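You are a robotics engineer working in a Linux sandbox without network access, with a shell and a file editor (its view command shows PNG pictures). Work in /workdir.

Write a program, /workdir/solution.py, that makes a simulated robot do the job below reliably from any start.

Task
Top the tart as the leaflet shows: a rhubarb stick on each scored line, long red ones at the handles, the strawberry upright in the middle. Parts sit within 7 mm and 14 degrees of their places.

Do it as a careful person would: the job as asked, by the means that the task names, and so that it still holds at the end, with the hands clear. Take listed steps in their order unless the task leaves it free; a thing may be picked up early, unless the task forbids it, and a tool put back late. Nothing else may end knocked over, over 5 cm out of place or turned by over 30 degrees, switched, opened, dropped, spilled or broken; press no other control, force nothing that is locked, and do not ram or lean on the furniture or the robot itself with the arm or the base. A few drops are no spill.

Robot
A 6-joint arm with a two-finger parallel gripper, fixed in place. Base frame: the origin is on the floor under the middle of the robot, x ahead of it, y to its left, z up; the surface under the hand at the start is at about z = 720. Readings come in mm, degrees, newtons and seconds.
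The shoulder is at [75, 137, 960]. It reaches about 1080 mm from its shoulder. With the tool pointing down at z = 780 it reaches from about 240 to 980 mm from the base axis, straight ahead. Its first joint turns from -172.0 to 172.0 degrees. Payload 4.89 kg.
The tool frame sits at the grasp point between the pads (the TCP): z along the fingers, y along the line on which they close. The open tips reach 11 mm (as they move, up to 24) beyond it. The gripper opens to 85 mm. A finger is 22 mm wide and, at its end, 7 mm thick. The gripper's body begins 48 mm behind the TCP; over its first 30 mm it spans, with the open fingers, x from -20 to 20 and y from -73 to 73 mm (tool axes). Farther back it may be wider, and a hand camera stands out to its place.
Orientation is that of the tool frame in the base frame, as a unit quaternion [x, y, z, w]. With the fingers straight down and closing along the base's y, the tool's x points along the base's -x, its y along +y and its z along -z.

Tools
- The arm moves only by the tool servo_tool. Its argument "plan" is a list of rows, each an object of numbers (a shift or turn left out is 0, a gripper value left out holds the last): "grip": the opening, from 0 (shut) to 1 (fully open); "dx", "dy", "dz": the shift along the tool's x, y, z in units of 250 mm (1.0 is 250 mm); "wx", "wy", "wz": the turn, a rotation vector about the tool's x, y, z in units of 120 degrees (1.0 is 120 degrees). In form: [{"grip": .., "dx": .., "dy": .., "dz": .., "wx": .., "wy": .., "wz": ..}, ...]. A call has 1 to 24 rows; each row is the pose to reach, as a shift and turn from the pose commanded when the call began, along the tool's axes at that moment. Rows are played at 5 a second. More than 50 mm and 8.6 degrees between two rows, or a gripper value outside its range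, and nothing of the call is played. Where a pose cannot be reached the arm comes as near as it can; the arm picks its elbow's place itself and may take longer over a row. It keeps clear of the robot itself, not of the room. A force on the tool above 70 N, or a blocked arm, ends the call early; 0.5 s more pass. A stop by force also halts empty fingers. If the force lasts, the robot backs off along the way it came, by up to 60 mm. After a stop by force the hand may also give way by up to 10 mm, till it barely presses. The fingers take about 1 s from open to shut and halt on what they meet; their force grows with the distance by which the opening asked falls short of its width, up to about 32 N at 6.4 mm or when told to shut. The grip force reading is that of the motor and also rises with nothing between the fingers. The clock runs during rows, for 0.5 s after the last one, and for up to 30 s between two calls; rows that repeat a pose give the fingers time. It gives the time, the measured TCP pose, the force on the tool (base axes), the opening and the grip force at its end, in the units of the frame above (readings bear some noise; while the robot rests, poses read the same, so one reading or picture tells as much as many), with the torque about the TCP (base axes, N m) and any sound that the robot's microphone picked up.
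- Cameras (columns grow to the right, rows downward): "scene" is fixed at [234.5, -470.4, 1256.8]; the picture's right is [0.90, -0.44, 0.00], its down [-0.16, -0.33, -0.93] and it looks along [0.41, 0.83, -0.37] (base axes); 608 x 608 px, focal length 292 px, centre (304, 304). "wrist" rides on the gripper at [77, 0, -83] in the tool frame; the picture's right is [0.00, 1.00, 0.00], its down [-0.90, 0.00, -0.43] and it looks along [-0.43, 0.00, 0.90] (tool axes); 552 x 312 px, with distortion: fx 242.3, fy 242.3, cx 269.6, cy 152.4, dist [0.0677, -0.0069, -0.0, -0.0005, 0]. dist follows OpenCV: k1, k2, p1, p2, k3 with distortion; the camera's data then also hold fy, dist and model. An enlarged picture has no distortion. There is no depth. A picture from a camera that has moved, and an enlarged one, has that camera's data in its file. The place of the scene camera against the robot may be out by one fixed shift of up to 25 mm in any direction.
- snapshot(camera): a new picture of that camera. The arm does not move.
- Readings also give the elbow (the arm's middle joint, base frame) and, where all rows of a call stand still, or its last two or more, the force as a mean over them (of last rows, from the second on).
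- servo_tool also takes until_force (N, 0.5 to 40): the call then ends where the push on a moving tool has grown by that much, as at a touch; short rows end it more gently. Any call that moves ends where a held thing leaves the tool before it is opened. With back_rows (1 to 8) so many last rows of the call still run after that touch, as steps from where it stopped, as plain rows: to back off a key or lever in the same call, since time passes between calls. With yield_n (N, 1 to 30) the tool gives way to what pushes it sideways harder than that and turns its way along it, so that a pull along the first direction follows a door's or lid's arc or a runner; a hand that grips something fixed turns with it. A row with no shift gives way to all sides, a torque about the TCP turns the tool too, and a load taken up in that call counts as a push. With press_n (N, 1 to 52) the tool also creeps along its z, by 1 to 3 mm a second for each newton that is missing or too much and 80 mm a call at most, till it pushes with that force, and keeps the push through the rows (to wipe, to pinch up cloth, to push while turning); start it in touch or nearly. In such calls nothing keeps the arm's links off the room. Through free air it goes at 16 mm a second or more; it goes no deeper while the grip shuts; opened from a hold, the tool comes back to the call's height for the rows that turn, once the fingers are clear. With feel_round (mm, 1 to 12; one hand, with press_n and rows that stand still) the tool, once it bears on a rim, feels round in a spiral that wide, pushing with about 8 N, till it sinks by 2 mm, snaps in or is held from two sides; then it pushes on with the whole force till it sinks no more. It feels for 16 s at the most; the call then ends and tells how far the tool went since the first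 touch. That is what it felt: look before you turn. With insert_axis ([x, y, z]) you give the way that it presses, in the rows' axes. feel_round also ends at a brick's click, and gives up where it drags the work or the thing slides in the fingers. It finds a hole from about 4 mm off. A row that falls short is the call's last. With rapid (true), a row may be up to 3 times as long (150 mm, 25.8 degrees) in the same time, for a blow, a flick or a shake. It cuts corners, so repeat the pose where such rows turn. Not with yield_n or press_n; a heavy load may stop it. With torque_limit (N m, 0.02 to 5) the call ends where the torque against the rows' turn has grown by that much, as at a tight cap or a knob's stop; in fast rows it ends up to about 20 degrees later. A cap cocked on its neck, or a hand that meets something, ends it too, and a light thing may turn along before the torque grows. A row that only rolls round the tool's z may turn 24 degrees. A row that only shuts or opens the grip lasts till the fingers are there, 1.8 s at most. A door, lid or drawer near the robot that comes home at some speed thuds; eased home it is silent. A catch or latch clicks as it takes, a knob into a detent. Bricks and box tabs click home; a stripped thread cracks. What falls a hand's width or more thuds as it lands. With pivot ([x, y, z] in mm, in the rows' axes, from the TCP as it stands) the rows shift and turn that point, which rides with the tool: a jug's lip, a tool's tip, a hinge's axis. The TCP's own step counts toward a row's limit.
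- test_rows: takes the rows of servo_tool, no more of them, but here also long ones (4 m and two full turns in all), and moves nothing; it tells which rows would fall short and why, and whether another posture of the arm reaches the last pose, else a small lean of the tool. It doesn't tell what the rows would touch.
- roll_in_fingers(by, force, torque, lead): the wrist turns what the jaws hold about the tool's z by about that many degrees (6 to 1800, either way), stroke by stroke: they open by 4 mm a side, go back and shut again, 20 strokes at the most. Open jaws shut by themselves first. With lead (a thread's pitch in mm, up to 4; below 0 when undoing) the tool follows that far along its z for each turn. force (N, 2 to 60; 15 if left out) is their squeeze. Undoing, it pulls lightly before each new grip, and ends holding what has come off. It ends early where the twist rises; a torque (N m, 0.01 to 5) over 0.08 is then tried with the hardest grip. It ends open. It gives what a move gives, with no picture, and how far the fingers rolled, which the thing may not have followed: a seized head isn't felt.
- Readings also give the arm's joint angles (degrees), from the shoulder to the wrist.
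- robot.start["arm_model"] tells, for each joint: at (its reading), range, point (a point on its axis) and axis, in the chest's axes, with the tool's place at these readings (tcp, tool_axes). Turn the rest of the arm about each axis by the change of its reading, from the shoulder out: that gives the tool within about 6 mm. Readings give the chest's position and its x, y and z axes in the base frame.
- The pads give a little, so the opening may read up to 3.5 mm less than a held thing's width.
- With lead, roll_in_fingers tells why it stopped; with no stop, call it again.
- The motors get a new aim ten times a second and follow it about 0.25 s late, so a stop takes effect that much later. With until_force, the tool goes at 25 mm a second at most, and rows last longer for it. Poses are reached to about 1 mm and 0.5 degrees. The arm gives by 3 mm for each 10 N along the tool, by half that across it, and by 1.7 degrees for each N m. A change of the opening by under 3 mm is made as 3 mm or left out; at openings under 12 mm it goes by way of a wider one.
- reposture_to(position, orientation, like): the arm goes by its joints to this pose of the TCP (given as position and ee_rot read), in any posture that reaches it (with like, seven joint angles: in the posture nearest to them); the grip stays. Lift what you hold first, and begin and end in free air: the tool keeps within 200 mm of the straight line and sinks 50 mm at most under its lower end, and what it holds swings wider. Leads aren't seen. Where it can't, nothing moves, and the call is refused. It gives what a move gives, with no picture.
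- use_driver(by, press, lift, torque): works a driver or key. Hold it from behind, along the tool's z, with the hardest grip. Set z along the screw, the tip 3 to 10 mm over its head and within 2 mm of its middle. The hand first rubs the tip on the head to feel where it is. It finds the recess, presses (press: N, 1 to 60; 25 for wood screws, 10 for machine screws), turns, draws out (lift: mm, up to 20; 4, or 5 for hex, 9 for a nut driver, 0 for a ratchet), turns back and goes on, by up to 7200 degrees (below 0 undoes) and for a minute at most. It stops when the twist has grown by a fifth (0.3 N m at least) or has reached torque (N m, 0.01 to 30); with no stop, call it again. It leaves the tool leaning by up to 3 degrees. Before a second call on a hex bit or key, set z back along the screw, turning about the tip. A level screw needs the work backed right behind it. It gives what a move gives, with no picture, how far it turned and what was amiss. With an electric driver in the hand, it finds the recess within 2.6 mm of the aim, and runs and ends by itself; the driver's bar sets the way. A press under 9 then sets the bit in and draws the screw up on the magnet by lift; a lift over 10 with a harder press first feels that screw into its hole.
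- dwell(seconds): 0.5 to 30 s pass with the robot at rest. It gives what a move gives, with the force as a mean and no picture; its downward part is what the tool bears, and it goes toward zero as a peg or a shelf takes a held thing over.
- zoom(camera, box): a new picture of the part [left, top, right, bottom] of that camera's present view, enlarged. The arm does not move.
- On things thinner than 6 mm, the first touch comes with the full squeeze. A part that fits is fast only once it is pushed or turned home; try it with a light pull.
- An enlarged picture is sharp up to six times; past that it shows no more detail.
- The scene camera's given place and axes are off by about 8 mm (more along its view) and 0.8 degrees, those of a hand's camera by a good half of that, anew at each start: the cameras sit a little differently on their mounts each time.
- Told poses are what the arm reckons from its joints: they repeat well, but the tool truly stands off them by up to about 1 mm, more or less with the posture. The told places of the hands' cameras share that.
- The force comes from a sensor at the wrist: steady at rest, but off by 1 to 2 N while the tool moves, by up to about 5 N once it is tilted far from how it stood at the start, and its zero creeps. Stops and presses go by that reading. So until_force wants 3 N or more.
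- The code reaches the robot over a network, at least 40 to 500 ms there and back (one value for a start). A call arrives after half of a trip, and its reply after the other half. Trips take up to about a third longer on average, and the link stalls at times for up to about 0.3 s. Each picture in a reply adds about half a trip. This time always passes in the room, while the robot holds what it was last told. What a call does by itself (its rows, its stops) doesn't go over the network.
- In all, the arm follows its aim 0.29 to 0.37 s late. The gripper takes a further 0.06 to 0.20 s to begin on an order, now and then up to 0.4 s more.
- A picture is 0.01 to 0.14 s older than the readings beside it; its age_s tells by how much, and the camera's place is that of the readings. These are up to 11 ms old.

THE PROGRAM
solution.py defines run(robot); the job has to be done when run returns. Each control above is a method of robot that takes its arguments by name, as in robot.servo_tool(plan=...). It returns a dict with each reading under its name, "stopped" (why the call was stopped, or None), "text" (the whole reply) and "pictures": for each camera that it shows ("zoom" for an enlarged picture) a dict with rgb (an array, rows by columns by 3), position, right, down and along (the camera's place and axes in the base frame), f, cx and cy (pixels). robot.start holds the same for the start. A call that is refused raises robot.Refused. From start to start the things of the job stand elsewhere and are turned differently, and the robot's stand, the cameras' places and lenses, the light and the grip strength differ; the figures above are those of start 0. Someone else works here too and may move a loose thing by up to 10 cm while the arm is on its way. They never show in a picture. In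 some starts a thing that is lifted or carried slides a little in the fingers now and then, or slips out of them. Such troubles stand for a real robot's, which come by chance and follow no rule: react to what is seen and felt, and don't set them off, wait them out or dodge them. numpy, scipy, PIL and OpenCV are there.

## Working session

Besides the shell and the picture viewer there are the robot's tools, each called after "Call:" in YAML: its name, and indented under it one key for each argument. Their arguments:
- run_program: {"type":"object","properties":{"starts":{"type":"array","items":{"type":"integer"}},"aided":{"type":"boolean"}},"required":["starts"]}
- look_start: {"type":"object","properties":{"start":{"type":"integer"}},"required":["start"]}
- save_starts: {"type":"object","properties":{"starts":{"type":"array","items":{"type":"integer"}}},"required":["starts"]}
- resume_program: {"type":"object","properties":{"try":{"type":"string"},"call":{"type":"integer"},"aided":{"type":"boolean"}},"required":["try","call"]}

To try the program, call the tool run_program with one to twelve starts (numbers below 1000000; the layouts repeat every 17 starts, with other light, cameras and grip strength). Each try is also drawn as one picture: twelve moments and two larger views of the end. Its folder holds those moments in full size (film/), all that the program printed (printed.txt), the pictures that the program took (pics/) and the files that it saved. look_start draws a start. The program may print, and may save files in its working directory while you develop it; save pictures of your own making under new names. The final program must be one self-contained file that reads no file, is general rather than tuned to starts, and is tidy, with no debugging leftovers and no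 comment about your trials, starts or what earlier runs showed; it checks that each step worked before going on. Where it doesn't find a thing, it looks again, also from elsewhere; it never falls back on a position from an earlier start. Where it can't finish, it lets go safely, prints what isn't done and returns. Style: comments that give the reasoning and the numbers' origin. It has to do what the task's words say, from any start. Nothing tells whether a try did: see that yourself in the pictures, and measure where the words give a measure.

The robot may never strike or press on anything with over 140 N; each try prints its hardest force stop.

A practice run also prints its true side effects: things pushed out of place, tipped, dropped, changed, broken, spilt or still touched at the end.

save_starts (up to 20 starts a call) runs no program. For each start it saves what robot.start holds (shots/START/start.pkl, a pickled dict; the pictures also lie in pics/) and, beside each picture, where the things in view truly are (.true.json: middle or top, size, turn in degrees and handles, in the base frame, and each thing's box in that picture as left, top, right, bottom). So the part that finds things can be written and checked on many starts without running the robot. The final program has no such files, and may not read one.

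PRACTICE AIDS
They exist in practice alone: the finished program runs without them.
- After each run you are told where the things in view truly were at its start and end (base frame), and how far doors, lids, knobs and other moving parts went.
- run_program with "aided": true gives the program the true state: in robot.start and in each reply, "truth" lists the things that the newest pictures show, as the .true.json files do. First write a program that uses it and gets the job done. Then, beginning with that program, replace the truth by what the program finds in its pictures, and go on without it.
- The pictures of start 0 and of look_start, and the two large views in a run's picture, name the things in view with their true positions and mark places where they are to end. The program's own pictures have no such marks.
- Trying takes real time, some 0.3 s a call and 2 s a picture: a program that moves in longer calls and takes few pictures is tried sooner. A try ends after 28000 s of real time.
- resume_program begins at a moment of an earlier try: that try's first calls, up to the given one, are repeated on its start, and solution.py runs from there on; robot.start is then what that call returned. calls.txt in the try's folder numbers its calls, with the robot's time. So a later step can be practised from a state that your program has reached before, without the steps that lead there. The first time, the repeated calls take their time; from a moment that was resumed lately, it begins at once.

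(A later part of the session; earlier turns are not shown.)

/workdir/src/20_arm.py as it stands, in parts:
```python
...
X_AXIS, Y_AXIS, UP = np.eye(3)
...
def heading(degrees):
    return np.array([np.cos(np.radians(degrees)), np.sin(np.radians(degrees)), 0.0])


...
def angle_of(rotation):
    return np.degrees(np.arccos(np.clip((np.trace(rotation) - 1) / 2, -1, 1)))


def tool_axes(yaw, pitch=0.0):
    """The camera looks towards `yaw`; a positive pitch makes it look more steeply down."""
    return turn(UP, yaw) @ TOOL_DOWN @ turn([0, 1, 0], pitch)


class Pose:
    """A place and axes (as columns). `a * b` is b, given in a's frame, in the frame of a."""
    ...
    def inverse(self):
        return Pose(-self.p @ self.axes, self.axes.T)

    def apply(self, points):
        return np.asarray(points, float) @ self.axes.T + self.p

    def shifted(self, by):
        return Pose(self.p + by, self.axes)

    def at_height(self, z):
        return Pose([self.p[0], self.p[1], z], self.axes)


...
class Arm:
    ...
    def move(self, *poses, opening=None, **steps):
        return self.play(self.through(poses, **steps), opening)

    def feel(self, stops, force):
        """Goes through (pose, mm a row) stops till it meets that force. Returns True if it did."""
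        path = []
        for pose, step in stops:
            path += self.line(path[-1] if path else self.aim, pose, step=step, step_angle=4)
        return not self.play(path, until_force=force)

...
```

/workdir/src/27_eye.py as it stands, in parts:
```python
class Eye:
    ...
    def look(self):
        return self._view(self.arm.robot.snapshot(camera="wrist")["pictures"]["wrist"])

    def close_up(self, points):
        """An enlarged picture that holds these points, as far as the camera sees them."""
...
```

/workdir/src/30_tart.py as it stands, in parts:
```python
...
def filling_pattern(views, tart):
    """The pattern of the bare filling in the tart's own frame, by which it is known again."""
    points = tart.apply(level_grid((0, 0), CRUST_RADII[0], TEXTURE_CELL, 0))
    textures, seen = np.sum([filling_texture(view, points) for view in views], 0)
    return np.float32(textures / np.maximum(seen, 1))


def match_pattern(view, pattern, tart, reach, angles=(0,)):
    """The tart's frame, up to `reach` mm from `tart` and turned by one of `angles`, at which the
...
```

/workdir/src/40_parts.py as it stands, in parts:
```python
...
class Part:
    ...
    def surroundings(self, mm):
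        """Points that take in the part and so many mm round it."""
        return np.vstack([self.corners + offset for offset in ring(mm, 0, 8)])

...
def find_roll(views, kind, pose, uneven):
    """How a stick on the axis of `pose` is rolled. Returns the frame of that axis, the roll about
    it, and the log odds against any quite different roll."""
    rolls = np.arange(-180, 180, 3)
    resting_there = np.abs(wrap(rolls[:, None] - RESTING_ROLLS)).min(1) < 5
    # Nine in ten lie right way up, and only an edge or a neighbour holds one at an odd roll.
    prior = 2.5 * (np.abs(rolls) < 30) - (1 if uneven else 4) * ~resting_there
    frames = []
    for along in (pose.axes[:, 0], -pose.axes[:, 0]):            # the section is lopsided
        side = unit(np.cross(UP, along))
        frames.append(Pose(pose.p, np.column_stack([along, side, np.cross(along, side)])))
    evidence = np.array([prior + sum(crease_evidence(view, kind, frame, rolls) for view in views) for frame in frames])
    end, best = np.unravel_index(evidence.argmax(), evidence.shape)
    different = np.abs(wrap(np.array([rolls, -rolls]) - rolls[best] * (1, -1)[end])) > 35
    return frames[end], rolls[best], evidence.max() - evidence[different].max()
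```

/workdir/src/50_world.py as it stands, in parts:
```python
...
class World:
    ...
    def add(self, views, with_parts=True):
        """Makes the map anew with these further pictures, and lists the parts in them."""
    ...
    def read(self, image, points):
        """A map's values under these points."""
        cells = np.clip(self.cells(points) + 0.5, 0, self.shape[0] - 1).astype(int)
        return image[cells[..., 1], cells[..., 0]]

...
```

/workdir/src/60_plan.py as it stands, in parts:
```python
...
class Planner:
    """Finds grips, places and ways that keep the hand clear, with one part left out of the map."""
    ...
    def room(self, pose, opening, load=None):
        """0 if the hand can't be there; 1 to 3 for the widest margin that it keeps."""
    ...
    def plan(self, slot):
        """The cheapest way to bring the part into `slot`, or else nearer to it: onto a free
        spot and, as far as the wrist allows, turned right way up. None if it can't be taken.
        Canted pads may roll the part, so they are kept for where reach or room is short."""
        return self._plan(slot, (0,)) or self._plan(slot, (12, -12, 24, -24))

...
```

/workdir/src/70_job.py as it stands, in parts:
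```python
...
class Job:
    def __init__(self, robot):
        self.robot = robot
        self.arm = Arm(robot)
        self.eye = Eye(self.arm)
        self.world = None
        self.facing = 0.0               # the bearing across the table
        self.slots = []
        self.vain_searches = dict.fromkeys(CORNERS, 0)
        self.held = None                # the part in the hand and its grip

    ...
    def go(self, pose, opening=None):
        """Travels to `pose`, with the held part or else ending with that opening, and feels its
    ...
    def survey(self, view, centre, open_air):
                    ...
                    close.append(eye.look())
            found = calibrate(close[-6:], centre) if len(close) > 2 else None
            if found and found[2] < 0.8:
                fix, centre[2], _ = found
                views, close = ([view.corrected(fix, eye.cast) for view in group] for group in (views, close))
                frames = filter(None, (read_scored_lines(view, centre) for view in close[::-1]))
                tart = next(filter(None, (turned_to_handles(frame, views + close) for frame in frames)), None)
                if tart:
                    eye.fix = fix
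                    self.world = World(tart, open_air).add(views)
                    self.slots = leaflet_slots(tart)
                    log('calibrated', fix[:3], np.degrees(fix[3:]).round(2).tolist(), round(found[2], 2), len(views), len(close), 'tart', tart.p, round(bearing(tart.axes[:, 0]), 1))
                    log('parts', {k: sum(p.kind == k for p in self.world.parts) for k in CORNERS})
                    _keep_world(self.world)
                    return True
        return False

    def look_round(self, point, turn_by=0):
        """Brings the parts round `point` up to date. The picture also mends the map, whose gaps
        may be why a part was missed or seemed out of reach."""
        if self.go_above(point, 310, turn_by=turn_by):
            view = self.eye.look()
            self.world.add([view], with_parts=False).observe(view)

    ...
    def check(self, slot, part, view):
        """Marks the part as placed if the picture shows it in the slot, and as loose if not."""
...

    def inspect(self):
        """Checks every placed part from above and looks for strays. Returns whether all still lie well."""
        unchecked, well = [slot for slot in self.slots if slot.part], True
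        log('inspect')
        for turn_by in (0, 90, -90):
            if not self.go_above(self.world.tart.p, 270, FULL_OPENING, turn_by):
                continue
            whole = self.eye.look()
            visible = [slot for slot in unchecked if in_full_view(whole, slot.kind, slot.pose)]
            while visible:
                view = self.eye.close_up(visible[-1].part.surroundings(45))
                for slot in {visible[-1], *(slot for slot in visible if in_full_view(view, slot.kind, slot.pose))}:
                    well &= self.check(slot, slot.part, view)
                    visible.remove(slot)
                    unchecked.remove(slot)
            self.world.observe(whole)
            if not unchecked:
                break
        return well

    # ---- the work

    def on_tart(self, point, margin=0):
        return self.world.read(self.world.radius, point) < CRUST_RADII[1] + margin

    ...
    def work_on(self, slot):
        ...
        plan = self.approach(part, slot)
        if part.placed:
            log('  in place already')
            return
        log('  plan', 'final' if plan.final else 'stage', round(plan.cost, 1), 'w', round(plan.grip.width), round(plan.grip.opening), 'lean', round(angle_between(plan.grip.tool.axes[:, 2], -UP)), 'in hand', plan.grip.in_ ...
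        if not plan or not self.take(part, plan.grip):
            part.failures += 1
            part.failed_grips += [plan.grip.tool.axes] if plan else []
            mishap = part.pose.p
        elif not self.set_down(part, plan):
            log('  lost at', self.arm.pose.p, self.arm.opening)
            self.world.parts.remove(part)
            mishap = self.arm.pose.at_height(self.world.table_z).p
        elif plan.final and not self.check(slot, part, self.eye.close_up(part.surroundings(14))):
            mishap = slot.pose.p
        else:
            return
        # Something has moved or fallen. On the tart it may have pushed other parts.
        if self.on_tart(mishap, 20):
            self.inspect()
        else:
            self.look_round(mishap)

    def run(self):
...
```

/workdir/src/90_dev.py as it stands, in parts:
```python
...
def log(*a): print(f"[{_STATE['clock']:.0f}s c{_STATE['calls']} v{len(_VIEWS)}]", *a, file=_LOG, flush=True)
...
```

```bash
cd /workdir && cat src/50_world.py
```

```text
# --------------------------------------------------------------------------- the table and what stands on it

NOMINAL_TABLE = 720.0     # measured anew once the tart is in view
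CELL = 2.0                # of the height map
MAP_HALF = 800.0
BOARD_HEIGHT = 8.0
CLUTTER_HEIGHT = 260.0    # taken for whatever no picture sees past; the leaflet, the tallest thing, is 230
WALL = 5000.0


def convex(points, shape):
    mask = np.zeros(shape, np.uint8)
    cv2.fillConvexPoly(mask, np.round(cv2.convexHull(np.float32(points)) * 16).astype(np.int32), 1, shift=4)
    return mask > 0


def grown(mask, mm):
    """A map's mask with its edge moved out by `mm`, or in if that is negative."""
    change = cv2.dilate if mm > 0 else cv2.erode
    return change(mask.astype(np.uint8), disc(abs(mm) / CELL)) > 0


def opened(mask, mm):
    return grown(grown(mask, -mm), mm)


class World:
    """A height map of the work place, made from survey pictures, and the list of parts.

    The room is a box and the table stands square to it. So no wall can stand within the hull
    of the table top, a strip before it, and the `open_air` where the robot is or has been;
    everything beyond that hull counts as wall."""

    def __init__(self, tart, open_air):
        self.tart, self.open_air = tart, open_air
        self.table_z = tart.p[2] - FILLING_DEPTH
        self.origin = tart.p[:2] - MAP_HALF
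        self.grid = level_grid(tart.p, MAP_HALF, CELL, self.table_z)
        self.shape = self.grid.shape[:2]
        self.radius = np.linalg.norm((self.grid - tart.p)[..., :2], axis=-1)
        self.views, self.parts = [], []
        self.footprints = np.zeros(self.shape, bool)      # wherever a part has been seen
        self.strip = np.zeros(2)                          # from the table's front edge towards the robot

    def add(self, views, with_parts=True):
        """Makes the map anew with these further pictures, and lists the parts in them."""
        self.views += views
        in_tart_frame = self.tart.inverse().apply(self.grid)
        dish = self.radius < CRUST_RADII[1] + 2
        handles = (np.abs(in_tart_frame[..., 0]) < 147) & (np.abs(in_tart_frame[..., 1]) < 29)
        blue = self._find_table(dish)
        white = self._find_boards()
        self.floor = np.float32(self.table_z + BOARD_HEIGHT * self.boards)
        self.floor[handles] = self.tart.p[2] + 9
        self.floor[dish] = self.tart.p[2] + CRUST_HEIGHT * (self.radius[dish] > CRUST_RADII[0])
        self.near_edge = ~grown(self.table, -30)
        self.near_table = grown(self.table, 20) & (self.radius < 620)

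        for view in views if with_parts else ():
            self.merge(self.spot(view))
        for part in self.parts:
            self.footprints |= convex(self.cells(part.corners), self.shape)
        # The margin round the dish and the parts takes in their shadows.
        self.known = grown(np.any(blue, 0) & self.table, 2) | self.boards | grown(dish | handles | self.footprints, 12)

        # Whatever else is on the table is no taller than the lowest line of sight that passes over it.
        clutter = np.float32(CLUTTER_HEIGHT * opened(self.table & ~self.known, 4))
        for view, b, w in zip(self.views, blue, white):
            floor_seen = grown(b & self.table | w, -2).astype(np.uint8)
            for height in np.arange(12, CLUTTER_HEIGHT, 4):
                shrink = 1 - height / (view.position[2] - self.table_z)
                if shrink > 0.1:
                    to_height = np.c_[np.eye(2) * shrink, self.cells(view.position) * (1 - shrink)]
                    passes = cv2.warpAffine(floor_seen, to_height, self.shape[::-1], flags=cv2.INTER_NEAREST) > 0
                    clutter[passes] = np.minimum(clutter[passes], height)

        # The skirting keeps the table's edge 17 mm off a wall, and the hull errs outward by some 4 mm.
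        free = cv2.convexHull(cv2.findNonZero((grown(self.table, 12) | self.footprints).astype(np.uint8)))[:, 0]
        room = convex(np.vstack([free, free + self.strip / CELL, self.cells(self.open_air)]), self.shape)
        self.fixed = np.float32(np.where(room, np.where(clutter > 0, self.table_z + clutter, 0), WALL))
        self._fixed_with_margins = [cv2.dilate(self.fixed, disc(mm / CELL)) + up for mm, up in ((0, 2), (10, 8), (24, 20))]
        return self

    def _find_table(self, dish):
        """Sets self.table, the hull of the top, and returns the bare top that each view sees."""
        def joined_to_dish(mask, gap):
            _, pieces = cv2.connectedComponents((grown(mask, gap / 2) | dish).astype(np.uint8))
            return mask & (pieces == pieces[dish][0]) | dish

        blue = [view.sample(table_pixels(view), self.grid) > 0.5 for view in self.views]
        looked = np.sum([view.sample(view.clear, self.grid) > 0.5 for view in self.views], 0)
        agreed = opened(np.sum(blue, 0) > 0.55 * looked, 4)
        top = joined_to_dish(agreed, 16)
        # The room's floor mirrors the sky in places. That is cut off along the table's front
        # edge, which is the longest straight piece of the outline on the robot's side.
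        edge = self.grid[top & ~grown(top, -2)] - self.tart.p
        lines = []
        for yaw in bearing(self.tart.p - self.open_air.mean(0)) + np.arange(-45, 45, 0.25):
            counts, limits = np.histogram(edge @ heading(yaw), np.arange(-600, -140, 2))
            counts = counts[1:] + counts[:-1]
            lines.append((counts.max(), yaw, limits[counts.argmax()]))
        count, yaw, front = max(lines)
        if count * CELL > 350 and len(self.views) > 1:
            # Behind that edge, pieces of the top may be parted by the length of a stick.
            top = joined_to_dish(agreed & ((self.grid - self.tart.p) @ heading(yaw) > front), 70)
            self.strip = -150 * heading(yaw)[:2]          # as far as a leaning hand overhangs
        self.table = convex(cv2.findNonZero(top.astype(np.uint8)), self.shape)
        return blue

    def _find_boards(self):
        """Sets self.boards, the white rectangles beside the dish, and returns what each view sees of them."""
        views, grid = self.views, self.grid + BOARD_HEIGHT * UP
        white = [view.sample(white_pixels(view), grid) > 0.5 for view in views]
        blue = [view.sample(table_pixels(view), grid) > 0.5 for view in views]
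        looked = np.sum([view.sample(view.clear, grid) > 0.5 for view in views], 0)
        whiter = np.sum(white, 0) > np.maximum(0.5 * looked, np.sum(blue, 0))
        whiter = opened(whiter & grown(self.table, -4) & (self.radius > 135), 10)
        self.boards = np.zeros(self.shape, bool)
        for outline in cv2.findContours(whiter.astype(np.uint8), cv2.RETR_EXTERNAL, cv2.CHAIN_APPROX_NONE)[0]:
            rectangle = cv2.minAreaRect(outline)
            area = convex(cv2.boxPoints(rectangle), self.shape)
            # With parts on it a board is four fifths white, the printed leaflet half at most.
            if min(rectangle[1]) * CELL > 120 and whiter[area].mean() > 0.65 and self.radius[area].min() < 300:
                self.boards |= area
        return [w & self.boards for w in white]

    def facing(self, roughly):
        """The bearing across the table that is nearest to `roughly`. The edges of table, boards and
        leaflet all run square to it, so four times their angle is the same for them all."""
        total = 0
        for view in self.views:
            dy, dx = np.gradient(cv2.GaussianBlur(view.sample(table_pixels(view), self.grid), (0, 0), 2.5))
            slopes = (dx + 1j * dy)[grown(view.sample(view.clear, self.grid) > 0.99, -16) & (self.radius < 450)]
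            total += np.sum(np.abs(slopes) ** 2 * np.exp(4j * np.angle(slopes)))
        return roughly + wrap(np.degrees(np.angle(total)) / 4 - roughly, 90)

    def cells(self, points):
        return (np.asarray(points)[..., :2] - self.origin) / CELL

    def read(self, image, points):
        """A map's values under these points."""
        cells = np.clip(self.cells(points) + 0.5, 0, self.shape[0] - 1).astype(int)
        return image[cells[..., 1], cells[..., 0]]

    def level(self, point):
        return float(self.read(self.floor, point))

    def spot(self, view):
        """The parts in a picture. Printed ones and other red things have no table, board or filling round them."""
        rows, columns = np.mgrid[:view.height, :view.width]
        under = view.on_plane(np.stack([columns, rows], -1), self.table_z + BOARD_HEIGHT)
        ground = (table_pixels(view) | white_pixels(view) & self.read(self.boards, under)
                  | self.read(self.radius < 140, under))
        others = (skin(view, "pink") > 0) | (skin(view, "green") > 0) | ~view.clear
        parts = []
        for part in spot_parts(view, self.level, [part for part in self.parts if part.placed]):
            around = part.pose.p + ring(SIZE[part.kind][0] / 2 + 10, 0, 36)[None]
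            share = view.sample(ground & ~others, around).sum() / max(view.sample(~others, around).sum(), 1)
            if share > 0.35 and self.read(self.near_table, part.pose.p):
                parts.append(part)
        return parts

    def merge(self, spotted):
        """Adds parts to the list. Of two that lie on the same spot, the better fit stays."""
        for new in spotted:
            rivals = [old for old in self.parts if old.overlaps(new)]
            if all(old.quality < new.quality for old in rivals):
                self.parts = [old for old in self.parts if old not in rivals] + [new]

    def observe(self, view):
        """Brings the list of loose parts up to date with a newer picture."""
        spotted = self.spot(view)
        for old in [part for part in self.parts if not part.placed]:
            same = [new for new in spotted if old.overlaps(new) and (old.kind == "green") == (new.kind == "green")]
            if same:
                new = max(same, key=lambda part: part.quality)
                spotted.remove(new)
                if new.quality > min(old.quality - 0.1, 0.7):
                    old.kind, old.pose, old.quality = new.kind, new.pose, new.quality
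            elif in_full_view(view, old.kind, old.pose) and cover(view, old.kind, old.pose) < 0.4:
                self.parts.remove(old)
        self.parts += [new for new in spotted if not any(old.overlaps(new) for old in self.parts)]

    def free_spots(self, without, count=3):
        """Places on a board or the table with level, empty ground round them, far from anything tall."""
        heights = self.obstacles(without)[0]
        level = cv2.morphologyEx(heights, cv2.MORPH_GRADIENT, disc(1)) == 0
        free = level & self.table & self.known & (self.radius > 150) & (heights < self.table_z + BOARD_HEIGHT + 2)
        room, headroom = (CELL * cv2.distanceTransform(mask.astype(np.uint8), cv2.DIST_L2, 5) for mask in (free, self.fixed == 0))
        score = np.where(room > 30, np.minimum(room, 48) + 0.15 * np.minimum(headroom, 160) - 0.03 * self.radius, -np.inf)
        spots = []
        while len(spots) < count and np.isfinite(score.max()):
            spot = self.grid.reshape(-1, 3)[score.argmax()]
            spots.append(np.r_[spot[:2], self.level(spot)])
            score[np.linalg.norm(self.grid - spot, axis=-1) < 90] = -np.inf
        return spots

    def ground(self, without):
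        """The height map of the table, the boards, the tart and all parts but one."""
        heights = self.floor.copy()
        for part in self.parts:
            if part is not without:
                footprint = convex(self.cells(part.corners), self.shape)
                heights[footprint] = np.maximum(heights[footprint], part.corners[:, 2].max())
        return heights

    def obstacles(self, without=None):
        """Three height maps of all but one part, with ever wider margins."""
        ground = self.ground(without)
        return [np.maximum(fixed, cv2.dilate(ground, disc(mm / CELL)) + up)
                for fixed, (mm, up) in zip(self._fixed_with_margins, ((0, 0.8), (4, 0.8), (12, 10)))]

    def fit(self, part, views):
        """Fits the part to close pictures of it. Returns the share of its outline that fits, its
        pose, and the log odds by which its roll beats any other.

        On even ground it can only lie flat, and most lie right way up, so other poses have to
        fit clearly better. One picture can't tell a tilt from a change of place."""
        kind, ground = part.kind, self.ground(part)
        levels = {self.level(part.pose.p), *self.read(self.floor, part.corners)}
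        around = part.surroundings(5)
        uneven = np.ptp(self.read(ground, around)) > 3 or not self.read(self.table, around).all()
        lowest, highest = cv2.erode(ground, disc(2)), cv2.dilate(ground, disc(2))

        def flat(axes, place, favour):
            sight = views[0].position - place
            for level in levels:
                start = resting(kind, axes, np.r_[place[:2], level])
                start.p[:2] += sight[:2] * (start.p[2] - place[2]) / sight[2]      # stay on the line of sight
                yield favour, *fit_outline(views, kind, start, FLAT)

        def merit(trial):
            # It can neither be sunk into the ground nor float above it.
            favour, score, pose = trial
            points = pose.apply(np.vstack([CORNERS[kind] * [share, 1, 1] for share in (1, 0.7, 0.4, 0.1)]))
            sunk = (self.read(lowest, points) - points[:, 2]).max()
            afloat = (points[:, 2] - self.read(highest, points)).min()
            return score + favour - 0.04 * np.clip(max(sunk, afloat) - 1.5, 0, 8)

        upright = turn(UP, bearing(part.pose.axes[:, 0]))
        trials = list(flat(upright, part.pose.p, 0.05))
        if max(score for _, score, _ in trials) < 0.88:
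            # Toppled, or on end. A stick on end looks like a piece of one that lies, so that fits too easily.
            tipped, favour = (turn(X_AXIS, BERRY_FLANK), -0.05) if kind == "strawberry" else (turn(Y_AXIS, 90), -0.2)
            for yaw in range(0, 360, 45 if kind == "strawberry" else 90):
                trials += flat(turn(UP, yaw) @ tipped, part.pose.p, favour)
            if len(views) > 1 and uneven:
                nearest = max(trials, key=merit)[2]
                trials += [(-0.02, *fit_outline(views, kind, Pose(nearest.p, nearest.axes @ turn(Y_AXIS, pitch)), FREE))
                           for pitch in (0, -30, 30)]
        _, score, pose = max(trials, key=merit)
        if kind == "strawberry" or abs(pose.axes[2, 0]) > 0.9:
            return score, pose, np.inf

        axis, roll, certainty = find_roll(views, kind, pose, uneven)
        rest = min(RESTING_ROLLS, key=lambda rest: abs(wrap(rest - roll)))
        off = abs(wrap(rest - roll))                  # one picture may misjudge the roll by 15 degrees
        level = turn(UP, bearing(axis.axes[:, 0])) @ turn(X_AXIS, rest if off < 20 else roll)
        trials = list(flat(level, pose.p, 0.05 * (off < 10)))
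        if len(views) > 1 and (uneven or off >= 10):
            start = Pose(pose.p, axis.axes @ turn(X_AXIS, roll))
            trials.append((0, *fit_outline(views, kind, start, (20, 20, 20, 0.03, 40, 40), start.axes)))
        return *max(trials, key=merit)[1:], certainty
```

```bash
cd /workdir && cat src/60_plan.py src/90_dev.py src/91_test.py; cat t19.py; cat ev.sh ends.py
```

```text
# --------------------------------------------------------------------------- planning

BERRY_WIDTH = 27.0    # as the pads read it
STAND_OFF = 42.0      # above a grip or a place: clears the 29 mm strawberry

# (roll, cost) for setting a part down on a free spot. The hand can turn a part by about 100 degrees
# in one grip. Let go at a tilt, a stick falls flat from up to 50 degrees, the strawberry from 36.
STICK_STOPS = ((0, 8), (15, 9), (-15, 9), (30, 10), (-30, 10), (87, 16), (-102, 16), (-177, 24))
BERRY_STOPS = ((0, 8), (12, 9), (24, 10), (BERRY_FLANK, 16))


class Grip:
    """One way of taking a part: the tool's pose, the width between the pads, the opening
    with which the fingers come, and the direction from which they come."""

    def __init__(self, part, tool, width, opening, down, cost):
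        self.tool, self.width, self.opening, self.cost = tool, width, opening, cost
        self.above = tool.shifted(-STAND_OFF * down)
        self.in_hand = tool.inverse() * part.pose


def grips(part, cants):
    """Grips by the sides, by the ends, or by back and underside, with the tool leaning about the
    line on which the fingers close, and the pads canted against the part by each of `cants`.
    Deep, centred, upright and untried ones cost least."""
    axes, berry = part.pose.axes, part.kind == "strawberry"
    middle = part.pose.apply([0, 0, -5 * berry])      # where it is widest
    if not berry:
        ways = [sign * axis for axis in axes.T for sign in (1, -1)]
    elif axes[2, 2] > 0.9:
        ways = [heading(yaw) for yaw in range(0, 360, 30)]
    else:
        ways = [sign * unit(np.cross(UP, axes[:, 2])) for sign in (1, -1)]
    for closing, cant in product(ways, cants):
        if abs(closing[2]) > 0.6:
            continue
        down = unit(closing * closing[2] - UP)
        upright = np.column_stack([np.cross(closing, down), closing, down]) @ turn(X_AXIS, cant)
        square = np.degrees(np.arctan2(-axes[:, 2] @ upright[:, 0], -axes[:, 2] @ upright[:, 2]))
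        width = BERRY_WIDTH if berry else np.ptp(part.corners @ upright[:, 1])
        # How far the tips go past the part's middle, and how far the pads sit off it sideways.
        if berry:
            depths, offsets, slacks = (4.5, 3), (0, -4, 4), (20, 10)
        elif abs(closing @ axes[:, 0]) > 0.9:
            depths, offsets, slacks = (5.8, 3, 0.5, -2), (0, -4, 4), (12, 7)
        else:
            far = SIZE[part.kind][0] / 2 - 9
            depths, offsets, slacks = (5.8, 3.6, 1.5), (0, -far / 2, far / 2, -far, far), (12, 7)
        for pitch in {*range(-60, 61, 10), round(float(np.clip(square, -60, 60)), 1)}:
            tool = upright @ turn(Y_AXIS, pitch)
            lean = angle_between(tool[:, 2], -UP)
            failures = sum(angle_of(tool @ failed.T) < 15 for failed in part.failed_grips)
            for depth, offset, slack in product(depths, offsets, slacks):
                place = middle + tool @ [offset, 0, depth - tip_reach(width)]
                cost = (0.03 * lean + 0.2 * (depths[0] - depth) + 0.08 * abs(offset) + 0.15 * (slacks[0] - slack)
                        + 2.5 * failures)
                yield Grip(part, Pose(place, tool), width, width + slack, upright[:, 2], cost + 0.05 * abs(cant))


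class Plan:
    """A grip, and the pose in which the part is then set down: in its slot, or on a free spot."""

    def __init__(self, grip, goal, final, cost):
        self.grip, self.goal, self.final, self.cost = grip, goal, final, cost


class Planner:
    """Finds grips, places and ways that keep the hand clear, with one part left out of the map."""

    def __init__(self, arm, world, part=None):
        self.arm, self.world, self.part = arm, world, part
        self.maps = world.obstacles(part)

    def room(self, pose, opening, load=None):
        """0 if the hand can't be there; 1 to 3 for the widest margin that it keeps."""
        housings, reachable = self.arm.wrist(pose)
        if not reachable:
            return 0
        points = hand_points(round(opening)) if load is None else np.vstack([hand_points(round(opening)), load])
        points = np.vstack([pose.apply(points), *(housings[:, None] + WRIST_BALL)])
        for margins, heights in enumerate(self.maps):
            if (self.world.read(heights, points) > points[:, 2]).any():
                return margins
        return 3

    def _cramp(self, tool, above, *openings):
        """The cost of working at this pose for want of room."""
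        least = 3
        for pose, opening in [(tool, opening) for opening in openings] + [(above, openings[0])]:
            least = min(least, self.room(pose, opening))
            if not least:
                return np.inf
        return 1.2 * (least == 1)

    def _roll(self, a, b):
        return 0.002 * abs(self.arm.swing_and_roll(a)[1] - self.arm.swing_and_roll(b)[1])

    def plan(self, slot):
        """The cheapest way to bring the part into `slot`, or else nearer to it: onto a free
        spot and, as far as the wrist allows, turned right way up. None if it can't be taken.
        Canted pads may roll the part, so they are kept for where reach or room is short."""
        return self._plan(slot, (0,)) or self._plan(slot, (12, -12, 24, -24))

    def _plan(self, slot, cants):
        part, berry = self.part, self.part.kind == "strawberry"
        spots = self.world.free_spots(part)
        aims = []                                   # (cost, in its slot, poses that differ only in place and yaw)
        if slot is not None:
            yaws = range(0, 360, 30 if berry else 180)
            aims.append((0, True, [Pose(slot.p, turn(UP, yaw) @ slot.axes) for yaw in yaws]))
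        tilt = angle_between(part.pose.axes[:, 2], UP)
        for roll, cost in BERRY_STOPS if berry else STICK_STOPS:
            # Nothing is gained by putting it back as it was.
            useful = [spot for spot in spots if abs(roll) < tilt - 30 or np.linalg.norm(spot - part.pose.p) > 45]
            poses = [resting(part.kind, turn(UP, yaw) @ turn(X_AXIS, roll), spot)
                     for spot in useful for yaw in range(0, 360, 30)]
            aims += [(cost, False, poses)] * bool(poses)

        options = []
        for grip in grips(part, cants):
            to_tool, tip = grip.in_hand.inverse(), finger_sections(grip.width)[0]
            tips = to_tool.apply(np.vstack([section_corners(tip, 1), section_corners(tip, -1)]))
            for cost, final, poses in aims:
                lean = angle_between(poses[0].axes @ to_tool.axes[:, 2], -UP)
                lowest = (tips @ poses[0].axes.T)[:, 2].min() - (CORNERS[part.kind] @ poses[0].axes.T)[:, 2].min()
                # On the tart there is room for the fingers only at a stick's sides.
                by_the_sides = berry or abs(to_tool.axes[1, 1]) > 0.95
                if lean < (32 if final and not berry else 62) and lowest > 1 and (by_the_sides or not final):
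                    options.append((grip.cost + cost + 0.04 * lean, grip, final, poses))
        options.sort(key=lambda option: option[0])

        best, at_pick = Plan(None, None, False, np.inf), {}
        for cost, grip, final, poses in options:
            if cost > best.cost - 0.05:
                break
            if grip not in at_pick:
                at_pick[grip] = self._cramp(grip.tool, grip.above, grip.opening, grip.width)
                if np.isfinite(at_pick[grip]):
                    at_pick[grip] += self._roll(self.arm.aim, grip.tool)
            cost += at_pick[grip]
            for goal in poses if cost < best.cost else ():
                tool = goal * grip.in_hand.inverse()
                total = cost + self._roll(grip.tool, tool)
                if total < best.cost:
                    total += self._cramp(tool, tool.shifted(STAND_OFF * UP), grip.width + 7, grip.width)
                if total < best.cost:
                    best = Plan(grip, goal, final, total)
        return best if best.grip else None

    def route(self, goal, opening, load=None):
        """A way to `goal` with as much room as can be had: straight, or by poses above the two
        ends, nearer to the robot, or nearer to the tart, over which the air is free. It is a list
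        of (poses, cramped), or None if there is no way."""
        start, hub = self.arm.aim, self.world.tart.p + 200 * UP
        hemmed_in = self.room(start, opening, load) < 2       # the map errs on the tight side, so it may feel its way out

        def exits(pose):
            inward = (hub - pose.p) * [1, 1, 0]
            raised = pose.shifted(35 * UP)
            aside = [[pose.shifted(inward * min(1, mm / max(np.linalg.norm(inward), 1)) + 35 * UP)] for mm in (40, 130)]
            high = pose.at_height(max(raised.p[2], self.world.table_z + CLUTTER_HEIGHT + 60))
            nearer = raised.shifted(80 * UP - 130 * heading(self.arm.azimuth(pose.p)))
            return [[], [raised], *aside, [raised, Pose(hub, pose.axes)], [raised, nearer], [high]]

        @lru_cache(maxsize=None)
        def leg(a, b):
            cost, least = 0.0, 3
            for pose in self.arm.line(a, b, step=12, step_angle=4):
                room = self.room(pose, opening, load)
                if room == 0 and not (hemmed_in and np.linalg.norm(pose.p - start.p) < 55 and pose.p[2] > start.p[2] - 15):
                    return np.inf, None
                cost += (30, 5, 0.7, 0)[room]
                least = min(least, room)
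                if load is not None:                    # what slips out here could fall off the table
                    cost += 1.5 * self.world.read(self.world.near_edge, pose.apply(load.mean(0)))
            path = self.arm.line(a, b, step=(5, 5, 22, 40)[least], step_angle=(3, 3, 6, 7.5)[least])
            return cost + len(path), (path, least < 2)

        best = (np.inf, None)
        for out, back in product(exits(start), exits(goal)):
            stops = [start, *out, *back[::-1], goal]
            if sum(np.linalg.norm(a.p - b.p) / 40 + 1 for a, b in zip(stops, stops[1:])) < best[0]:
                costs, legs = zip(*(leg(a, b) for a, b in zip(stops, stops[1:])))
                if sum(costs) < best[0]:
                    best = (sum(costs), legs)
        return best[1]


# ---- development only
import pickle, time, traceback
np.set_printoptions(precision=1, suppress=True, linewidth=200)
_LOG = open('log.txt', 'w'); _VIEWS = []; _STATE = {'clock': 0, 'calls': 0, 'truth': None}
def log(*a): print(f"[{_STATE['clock']:.0f}s c{_STATE['calls']} v{len(_VIEWS)}]", *a, file=_LOG, flush=True)
class _Spy:
    def __init__(s, r): s.r = r; s.start = r.start; s.Refused = r.Refused
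    def __getattr__(s, n):
        f = getattr(s.r, n)
        def g(**k):
            out = f(**k); _STATE['calls'] += 1; _STATE['clock'] = out.get('clock', _STATE['clock'])
            if out.get('pictures'): _STATE['truth'] = out.get('truth')
            if out.get('stopped') and 'as much as was asked' not in out['stopped']: log('  stopped:', out['stopped'][:110], out['position'])
            for w in ('thud', 'crack', 'short'):
                if w in out['text'] and n == 'servo_tool': log('  text:', out['text'][-200:].replace('\n', ' | ')); break
            return out
        return g
def _desc(p): return f"{p.p.round(1)} y{bearing(p.axes[:,0]):.0f} p{np.degrees(np.arcsin(np.clip(p.axes[2,0],-1,1))):.0f} r{np.degrees(np.arctan2(p.axes[2,1],p.axes[2,2])):.0f}"
def _truth(part, tool=None):
    T = _STATE['truth']; T = T['things'] if isinstance(T, dict) else T
    T = [t for t in T or [] if part.kind in t['name']]
    if not T: return ''
    t = min(T, key=lambda t: np.linalg.norm(part.pose.p - t['centre'])); e = t['centre'] - part.pose.p
    if np.linalg.norm(e) > 25: return '| TRUE ?'
    if tool is not None: e = e @ tool.axes
    return f"| TRUE d{e} dyaw {wrap(t['yaw'] - bearing(part.pose.axes[:, 0]), 180):.0f} tilt {t.get('tilt')}"
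def _distinct(T):
    out = []
    for t in T:
        if all(angle_between(t[2].axes[:, 2], o[2].axes[:, 2]) > 12 for o in out): out.append(t)
    return out
_view0 = Eye._view
def _view1(self, picture):
    aim = self.arm.aim.p; v = _view0(self, picture); _STATE.setdefault('drift', []).append(np.linalg.norm(aim - self.arm.aim.p)); v.index = len(_VIEWS)
    _VIEWS.append(dict(meta={k: x for k, x in picture.items() if k != 'rgb'}, fingers=v.fingers, fix=v.fix, cast=v.cast, truth=_STATE['truth'],
                       pose=(self.arm.pose.p, self.arm.pose.axes), opening=self.arm.opening, calls=_STATE['calls']))
    return v
Eye._view = _view1
_run0 = run
def run(robot):
    t = time.process_time()
    try: _run0(_Spy(robot))
    except Exception: log(traceback.format_exc()); print(traceback.format_exc()[-900:])
    finally:
        pickle.dump(_VIEWS, open('views.pkl', 'wb')); print('clock', _STATE['clock'], 'calls', _STATE['calls'], 'views', len(_VIEWS), 'cpu', round(time.process_time() - t)); log('drift', np.percentile(_STATE['drift'], [50, 90, 100]))
def _keep_world(w):
    import gzip
    d = {k: v for k, v in w.__dict__.items() if k not in ('grid', 'parts', 'tart', 'views')}
    d['tart'] = (w.tart.p, w.tart.axes); d['parts'] = [(p.kind, p.pose.p, p.pose.axes, p.quality) for p in w.parts]
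    pickle.dump(d, gzip.open('world.pkl.gz', 'wb', 1))
def _only(self):
    self.find_tart(); arm = self.arm; t = self.world.tart
    # beside the dish on the robot's side, clear of loose parts
    for a in (0, 20, -20, 35, -35):
        d = heading(self.facing + a)
        pose = Pose(t.p - 160 * d + 30 * UP, tool_axes(self.facing + a))
        if Planner(arm, self.world).room(pose, 0) >= 2: break
    self.go(pose.shifted(60 * UP), 0); arm.feel([(pose, 5)], 5)
    self.eye.look(); log('before', [x for x in (_STATE['truth']['things'] if isinstance(_STATE['truth'], dict) else _STATE['truth']) if 'dish' in x['name']])
    for f in (5, 12):
        hit = arm.feel([(pose.shifted(38 * d), 1.5)], f); log('push', f, hit, (arm.pose.p - pose.p) @ d, arm.reading['force'])
    arm.move(pose, pose.shifted(60 * UP), step=10)
    self.go_above(t.p, 250, FULL_OPENING)
    log('tart before', t.p, 'after', read_scored_lines(self.eye.look(), t.p).p)
    self.slots = []
Job.run = _only
from dev import *
import re
rng=np.random.default_rng(0)
for d in sorted(glob.glob('runs/029_*')+glob.glob('runs/030_*')+glob.glob('runs/025_*')):
    if not os.path.exists(d+'/world.pkl.gz'): continue
    V=load_run(d); w=load_world(d); L=open(d+'/log.txt').read()
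    n=int(re.search(r'v(\d+)\] calibrated',L).group(1))
    close=[v.corrected(V[-1].fix,V[-1].cast) for v in V[n-6:n]]
    pat=filling_pattern(close,w.tart)
    Lq=L[:L.index('inspect')]
    idx=sorted({int(i)-1 for i in re.findall(r'v(\d+)\]   check',Lq)})
    good=[];bad=[];sh=[]
    for i in idx:
        f,s=match_pattern(V[i],pat,w.tart,4); good.append(s); sh.append(np.linalg.norm(f.p-w.tart.p))
        bad.append(match_pattern(V[i],pat,w.tart.shifted(rng.uniform(8,60)*heading(rng.uniform(0,360))),4)[1])
    j=int(re.findall(r'v(\d+)\] inspect',L)[-1]); t0=time.time()
    off=Pose(w.tart.p+70*heading(rng.uniform(0,360)),turn(UP,21)@w.tart.axes)
    f,s=match_pattern(V[j],pat,off,110,np.arange(-45,46,2)); f,s2=match_pattern(V[j],pat,f,4,np.arange(-1.5,1.6,.25))
    s3=match_pattern(V[j],pat,off,110,np.arange(-10,46,2))[1]
    print(d[5:],'good',np.percentile(good,[0,10,50]),'bad',np.percentile(bad,[50,100]),'shift',np.percentile(sh,[50,100]),'| whole',round(s,2),round(s2,2),round(s3,2),(f.p-w.tart.p)[:2],round(angle_of(f.axes@w.tart.axes.T),2),round(time.time()-t0,1))
#!/bin/bash
for d in "$@"; do echo "== $d"; sed -n 2p $d/log.txt | cut -c1-100; grep -E "blocked|no route|no way|no plan|travel stopped|put aside|lost at|search|Traceback|stage|gone|stopped|text|inspect|in place" $d/log.txt | cut -c1-150; done
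import sys
from PIL import Image
fs=[d+'/film.png' for d in sys.argv[1:]]
ims=[Image.open(f).crop((640,615,1280,985)) for f in fs]
W=Image.new('RGB',(640*3,370*((len(ims)+2)//3)))
for i,im in enumerate(ims): W.paste(im,(640*(i%3),370*(i//3)))
W.save('tmp/a.png')
```

```bash
cd /workdir && python3 - <<'P'
import re
def sub(f, a, b):
    s = open(f).read(); assert s.count(a) == 1, (f, a, s.count(a)); open(f, 'w').write(s.replace(a, b))

open('src/30_tart.py', 'a').write('''

def tart_in_place(view, pattern, tart):
    """Whether a close picture shows the filling where it was. Its pattern then correlates by
    about 0.6, or half that between many parts, and by under 0.2 in any other place."""
    frame, score = match_pattern(view, pattern, tart, 4)
    return score > 0.2 and np.linalg.norm(frame.p - tart.p) < 3


def locate_tart(view, pattern, tart):
    """The tart's frame in a picture of all of it, if that lies within 110 mm of `tart`; or None.
    Among so many places and turns, the best wrong one correlates by up to 0.3."""
    for reach, angles in ((4, (0,)), (110, range(-45, 46, 2))):
        rough, _ = match_pattern(view, pattern, tart, reach, angles)
        frame, score = match_pattern(view, pattern, rough, 4, np.arange(-1.5, 1.6, 0.25))
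        if score > 0.4:
            return frame
    return None
''')
sub('src/50_world.py', '''        self.radius = np.linalg.norm((self.grid - tart.p)[..., :2], axis=-1)
        self.views''', '''        self.views''')
sub('src/50_world.py', '''        in_tart_frame = self.tart.inverse().apply(self.grid)
''', '''        in_tart_frame = self.tart.inverse().apply(self.grid)
        self.radius = np.linalg.norm(in_tart_frame[..., :2], axis=-1)
''')
sub('src/70_job.py', '''        self.world = None
''', '''        self.world = None
        self.pattern = None             # of the filling
''')
sub('src/70_job.py', '''                    eye.fix = fix
''', '''                    eye.fix, self.pattern = fix, filling_pattern(close[-6:], tart)
''')
sub('src/70_job.py', '''    def inspect(self):
        """Checks every placed part from above and looks for strays. Returns whether all still lie well."""
        unchecked, well = [slot for slot in self.slots if slot.part], True
''', '''    def follow_tart(self, view):
        """If the picture shows that the dish has been pushed, moves the slots and their parts along."""
        old = self.world.tart
        new = locate_tart(view, self.pattern, old)
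        log('  tart', (new.p - old.p, round(angle_of(new.axes @ old.axes.T), 2)) if new else None)
        # Either limit makes 2 mm at the outer slots, which is twice what a picture may be off.
        if new and (np.linalg.norm(new.p - old.p) > 2 or angle_of(new.axes @ old.axes.T) > 1.4):
            log('  tart moved')
            for thing in self.slots + [slot.part for slot in self.slots if slot.part]:
                thing.pose = new * old.inverse() * thing.pose
            self.world.tart = new
            self.world.add([view], with_parts=False)

    def inspect(self):
        """Checks the dish and every placed part from above, and looks for strays."""
        unchecked = [slot for slot in self.slots if slot.part]
''')
sub('src/70_job.py', '''            whole = self.eye.look()
''', '''            whole = self.eye.look()
            self.follow_tart(whole)
''')
sub('src/70_job.py', "                    well &= self.check(slot, slot.part, view)", "                    self.check(slot, slot.part, view)")
sub('src/70_job.py', '''                break
        return well
''', '''                return
''')
sub('src/70_job.py', '''            mishap = part.pose.p
''', '''            mishaps = [part.pose.p]
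''')
sub('src/70_job.py', '''            mishap = self.arm.pose.at_height(self.world.table_z).p
        elif plan.final and not self.check(slot, part, self.eye.close_up(part.surroundings(14))):
            mishap = slot.pose.p
        else:
            return
        # Something has moved or fallen. On the tart it may have pushed other parts.
        if self.on_tart(mishap, 20):
            self.inspect()
        else:
            self.look_round(mishap)
''', '''            mishaps = [self.arm.pose.at_height(self.world.table_z).p, plan.goal.p]
        elif plan.final:
            view = self.eye.close_up(part.surroundings(14))
            well = tart_in_place(view, self.pattern, self.world.tart) and self.check(slot, part, view)
            mishaps = [] if well else [slot.pose.p]
        else:
            mishaps = []
        # Something has moved or fallen there. On the tart it may have pushed other parts.
        for mishap in mishaps:
            if not self.on_tart(mishap, 20):
                self.look_round(mishap)
        if any(self.on_tart(mishap, 20) for mishap in mishaps):
            self.inspect()
''')
sub('src/40_parts.py', "# Nine in ten lie right way up,", "# Most lie right way up,")
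P
cat > src/91_test.py <<'P'
# dev only: push the dish part way through the job
_work0 = Job.work_on
def _work1(self, slot):
    n = sum(bool(s.part) for s in self.slots)
    if n == 9 and not _STATE.get('pushed'):
        _STATE['pushed'] = True
        arm, t = self.arm, self.world.tart
        for a in (0, 20, -20, 35, -35):
            d = heading(self.facing + a); side = heading(self.facing + a + 90)
            pose = Pose(t.p - 160 * d + 30 * UP + 12 * side, tool_axes(self.facing + a))
            if Planner(arm, self.world).room(pose, 0) >= 2: break
        self.go(pose.shifted(60 * UP), 0); arm.feel([(pose, 5)], 5)
        hit = arm.feel([(pose.shifted(55 * d), 1.5)], 15); log('push', hit, (arm.pose.p - pose.p) @ d, arm.reading['force'])
        arm.move(pose, pose.shifted(90 * UP), step=10)
    _work0(self, slot)
Job.work_on = _work1
P
sed -i 's/|inspect|in place"/|inspect|in place|tart |push"/' ev.sh
./build.sh src/90_dev.py src/91_test.py
```

```text
1917 solution.py
```

Call:
run_program:
  starts: [51,53,18]
  aided: true

```text
start 51: the program ran to its end; ended at 997 s after 402 calls; force stops 0; side effects: none; picture: runs/033_start51/film.png
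truly, at the start (base frame, mm): long red rhubarb stick middle [416.0, 630.0, 736.0], turned 51.0 degrees; long green rhubarb stick middle [210.0, 614.0, 736.0], turned 162.0 degrees; long red rhubarb stick middle [532.0, 148.0, 733.0], turned 32.0 degrees; long green rhubarb stick middle [496.0, 735.0, 728.0], turned 134.0 degrees; long red rhubarb stick middle [421.0, 785.0, 728.0], turned -34.0 degrees; long green rhubarb stick middle [737.0, 173.0, 736.0], turned 78.0 degrees; long red rhubarb stick middle [703.0, 212.0, 736.0], turned -137.0 degrees; long green rhubarb stick middle [238.0, 675.0, 734.0], turned -22.0 degrees; long red rhubarb stick middle [615.0, 46.0, 728.0], turned 143.0 degrees; long green rhubarb stick middle [637.0, 159.0, 736.0], turned -141.0 degrees; long red rhubarb stick middle [349.0, 563.0, 736.0], turned 52.0 degrees; long green rhubarb stick middle [793.0, 283.0, 736.0], turned -22.0 degrees; short pink rhubarb stick middle [319.0, 487.0, 736.0], turned -172.0 degrees; short pink rhubarb stick middle [640.0, 250.0, 736.0], turned 85.0 degrees; short pink rhubarb stick middle [732.0, 332.0, 736.0], turned 72.0 degrees; short pink rhubarb stick middle [791.0, 220.0, 736.0], turned -37.0 degrees
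truly, at the end (base frame, mm): long red rhubarb stick middle [494.0, 525.0, 750.0], turned 134.0 degrees; long green rhubarb stick middle [532.0, 545.0, 750.0], turned -76.0 degrees; long red rhubarb stick middle [529.0, 386.0, 750.0], turned 74.0 degrees; long green rhubarb stick middle [471.0, 488.0, 750.0], turned 164.0 degrees; long red rhubarb stick middle [632.0, 485.0, 750.0], turned 13.0 degrees; long green rhubarb stick middle [631.0, 442.0, 750.0], turned 164.0 degrees; long red rhubarb stick middle [610.0, 403.0, 750.0], turned 134.0 degrees; long green rhubarb stick middle [611.0, 522.0, 750.0], turned -136.0 degrees; long red rhubarb stick middle [575.0, 545.0, 750.0], turned -106.0 degrees; long green rhubarb stick middle [493.0, 408.0, 750.0], turned -136.0 degrees; long red rhubarb stick middle [473.0, 445.0, 750.0], turned 14.0 degrees; long green rhubarb stick middle [571.0, 384.0, 750.0], turned -76.0 degrees; short pink rhubarb stick middle [517.0, 474.0, 750.0], turned 164.0 degrees; short pink rhubarb stick middle [524.0, 438.0, 750.0], turned 44.0 degrees; short pink rhubarb stick middle [560.0, 427.0, 750.0], turned 104.0 degrees; short pink rhubarb stick middle [585.0, 454.0, 750.0], turned -16.0 degrees
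The tart is topped.
clock 994.7 calls 402 views 126 cpu 124

start 53: the program ran to its end; ended at 1172 s after 470 calls; force stops 0; side effects: none; picture: runs/033_start53/film.png
truly, at the start (base frame, mm): long red rhubarb stick middle [453.0, 659.0, 736.0], turned -65.0 degrees; long green rhubarb stick middle [168.0, 533.0, 733.0], turned -70.0 degrees; long red rhubarb stick middle [525.0, 221.0, 732.0], turned -164.0 degrees; long green rhubarb stick middle [382.0, 682.0, 736.0], turned 40.0 degrees; long red rhubarb stick middle [382.0, 751.0, 736.0], turned -129.0 degrees; long green rhubarb stick middle [728.0, 184.0, 736.0], turned 43.0 degrees; long red rhubarb stick middle [688.0, 224.0, 736.0], turned 40.0 degrees; long green rhubarb stick middle [263.0, 648.0, 736.0], turned 98.0 degrees; long red rhubarb stick middle [661.0, 117.0, 736.0], turned 53.0 degrees; long green rhubarb stick middle [621.0, 157.0, 736.0], turned 42.0 degrees; long red rhubarb stick middle [336.0, 602.0, 736.0], turned 149.0 degrees; long green rhubarb stick middle [736.0, 298.0, 736.0], turned -150.0 degrees; short pink rhubarb stick middle [287.0, 458.0, 736.0], turned -137.0 degrees; short pink rhubarb stick middle [613.0, 291.0, 733.0], turned 68.0 degrees; short pink rhubarb stick middle [792.0, 389.0, 728.0], turned -45.0 degrees; short pink rhubarb stick middle [827.0, 292.0, 736.0], turned -123.0 degrees
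truly, at the end (base frame, mm): long red rhubarb stick middle [493.0, 526.0, 750.0], turned -45.0 degrees; long green rhubarb stick middle [532.0, 548.0, 750.0], turned -76.0 degrees; long red rhubarb stick middle [574.0, 546.0, 750.0], turned -105.0 degrees; long green rhubarb stick middle [473.0, 490.0, 750.0], turned -16.0 degrees; long red rhubarb stick middle [634.0, 489.0, 750.0], turned -165.0 degrees; long green rhubarb stick middle [633.0, 445.0, 750.0], turned -16.0 degrees; long red rhubarb stick middle [529.0, 387.0, 750.0], turned 74.0 degrees; long green rhubarb stick middle [611.0, 526.0, 750.0], turned 44.0 degrees; long red rhubarb stick middle [609.0, 408.0, 750.0], turned 134.0 degrees; long green rhubarb stick middle [493.0, 411.0, 750.0], turned 44.0 degrees; long red rhubarb stick middle [471.0, 446.0, 750.0], turned -165.0 degrees; long green rhubarb stick middle [572.0, 388.0, 750.0], turned -76.0 degrees; short pink rhubarb stick middle [518.0, 477.0, 750.0], turned 164.0 degrees; short pink rhubarb stick middle [526.0, 442.0, 750.0], turned 44.0 degrees; short pink rhubarb stick middle [560.0, 431.0, 750.0], turned -76.0 degrees; short pink rhubarb stick middle [588.0, 457.0, 750.0], turned 165.0 degrees
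The tart is topped.
clock 1170.2 calls 470 views 171 cpu 323

start 18: the program ran to its end; ended at 805 s after 360 calls; force stops 0; side effects: none; picture: runs/033_start18/film.png
truly, at the start (base frame, mm): long red rhubarb stick middle [419.0, 694.0, 736.0], turned 51.0 degrees; long green rhubarb stick middle [185.0, 706.0, 728.0], turned 48.0 degrees; long red rhubarb stick middle [512.0, 268.0, 728.0], turned -137.0 degrees; long green rhubarb stick middle [357.0, 709.0, 736.0], turned 99.0 degrees; long red rhubarb stick middle [344.0, 817.0, 736.0], turned -34.0 degrees; long green rhubarb stick middle [775.0, 320.0, 736.0], turned 147.0 degrees; long red rhubarb stick middle [723.0, 342.0, 736.0], turned 43.0 degrees; long green rhubarb stick middle [271.0, 709.0, 736.0], turned 45.0 degrees; long red rhubarb stick middle [701.0, 251.0, 736.0], turned 12.0 degrees; long green rhubarb stick middle [631.0, 223.0, 735.0], turned -153.0 degrees; long red rhubarb stick middle [357.0, 602.0, 736.0], turned 177.0 degrees; long green rhubarb stick middle [769.0, 397.0, 736.0], turned 122.0 degrees; short pink rhubarb stick middle [301.0, 494.0, 728.0], turned 15.0 degrees; short pink rhubarb stick middle [851.0, 384.0, 736.0], turned 162.0 degrees; short pink rhubarb stick middle [281.0, 649.0, 736.0], turned -39.0 degrees; short pink rhubarb stick middle [211.0, 542.0, 732.0], turned 95.0 degrees
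truly, at the end (base frame, mm): long red rhubarb stick middle [475.0, 518.0, 750.0], turned 15.0 degrees; long green rhubarb stick middle [533.0, 619.0, 750.0], turned 105.0 degrees; long red rhubarb stick middle [531.0, 457.0, 750.0], turned -105.0 degrees; long green rhubarb stick middle [472.0, 561.0, 750.0], turned 164.0 degrees; long red rhubarb stick middle [576.0, 619.0, 750.0], turned -106.0 degrees; long green rhubarb stick middle [634.0, 515.0, 750.0], turned 165.0 degrees; long red rhubarb stick middle [612.0, 478.0, 750.0], turned -46.0 degrees; long green rhubarb stick middle [612.0, 596.0, 750.0], turned 45.0 degrees; long red rhubarb stick middle [635.0, 559.0, 750.0], turned 15.0 degrees; long green rhubarb stick middle [494.0, 479.0, 750.0], turned -135.0 degrees; long red rhubarb stick middle [494.0, 595.0, 750.0], turned 135.0 degrees; long green rhubarb stick middle [574.0, 459.0, 750.0], turned 104.0 degrees; short pink rhubarb stick middle [525.0, 510.0, 750.0], turned -135.0 degrees; short pink rhubarb stick middle [516.0, 547.0, 750.0], turned 165.0 degrees; short pink rhubarb stick middle [561.0, 503.0, 750.0], turned 104.0 degrees; short pink rhubarb stick middle [588.0, 526.0, 750.0], turned -15.0 degrees
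The tart is topped.
clock 802.6 calls 360 views 121 cpu 127
```

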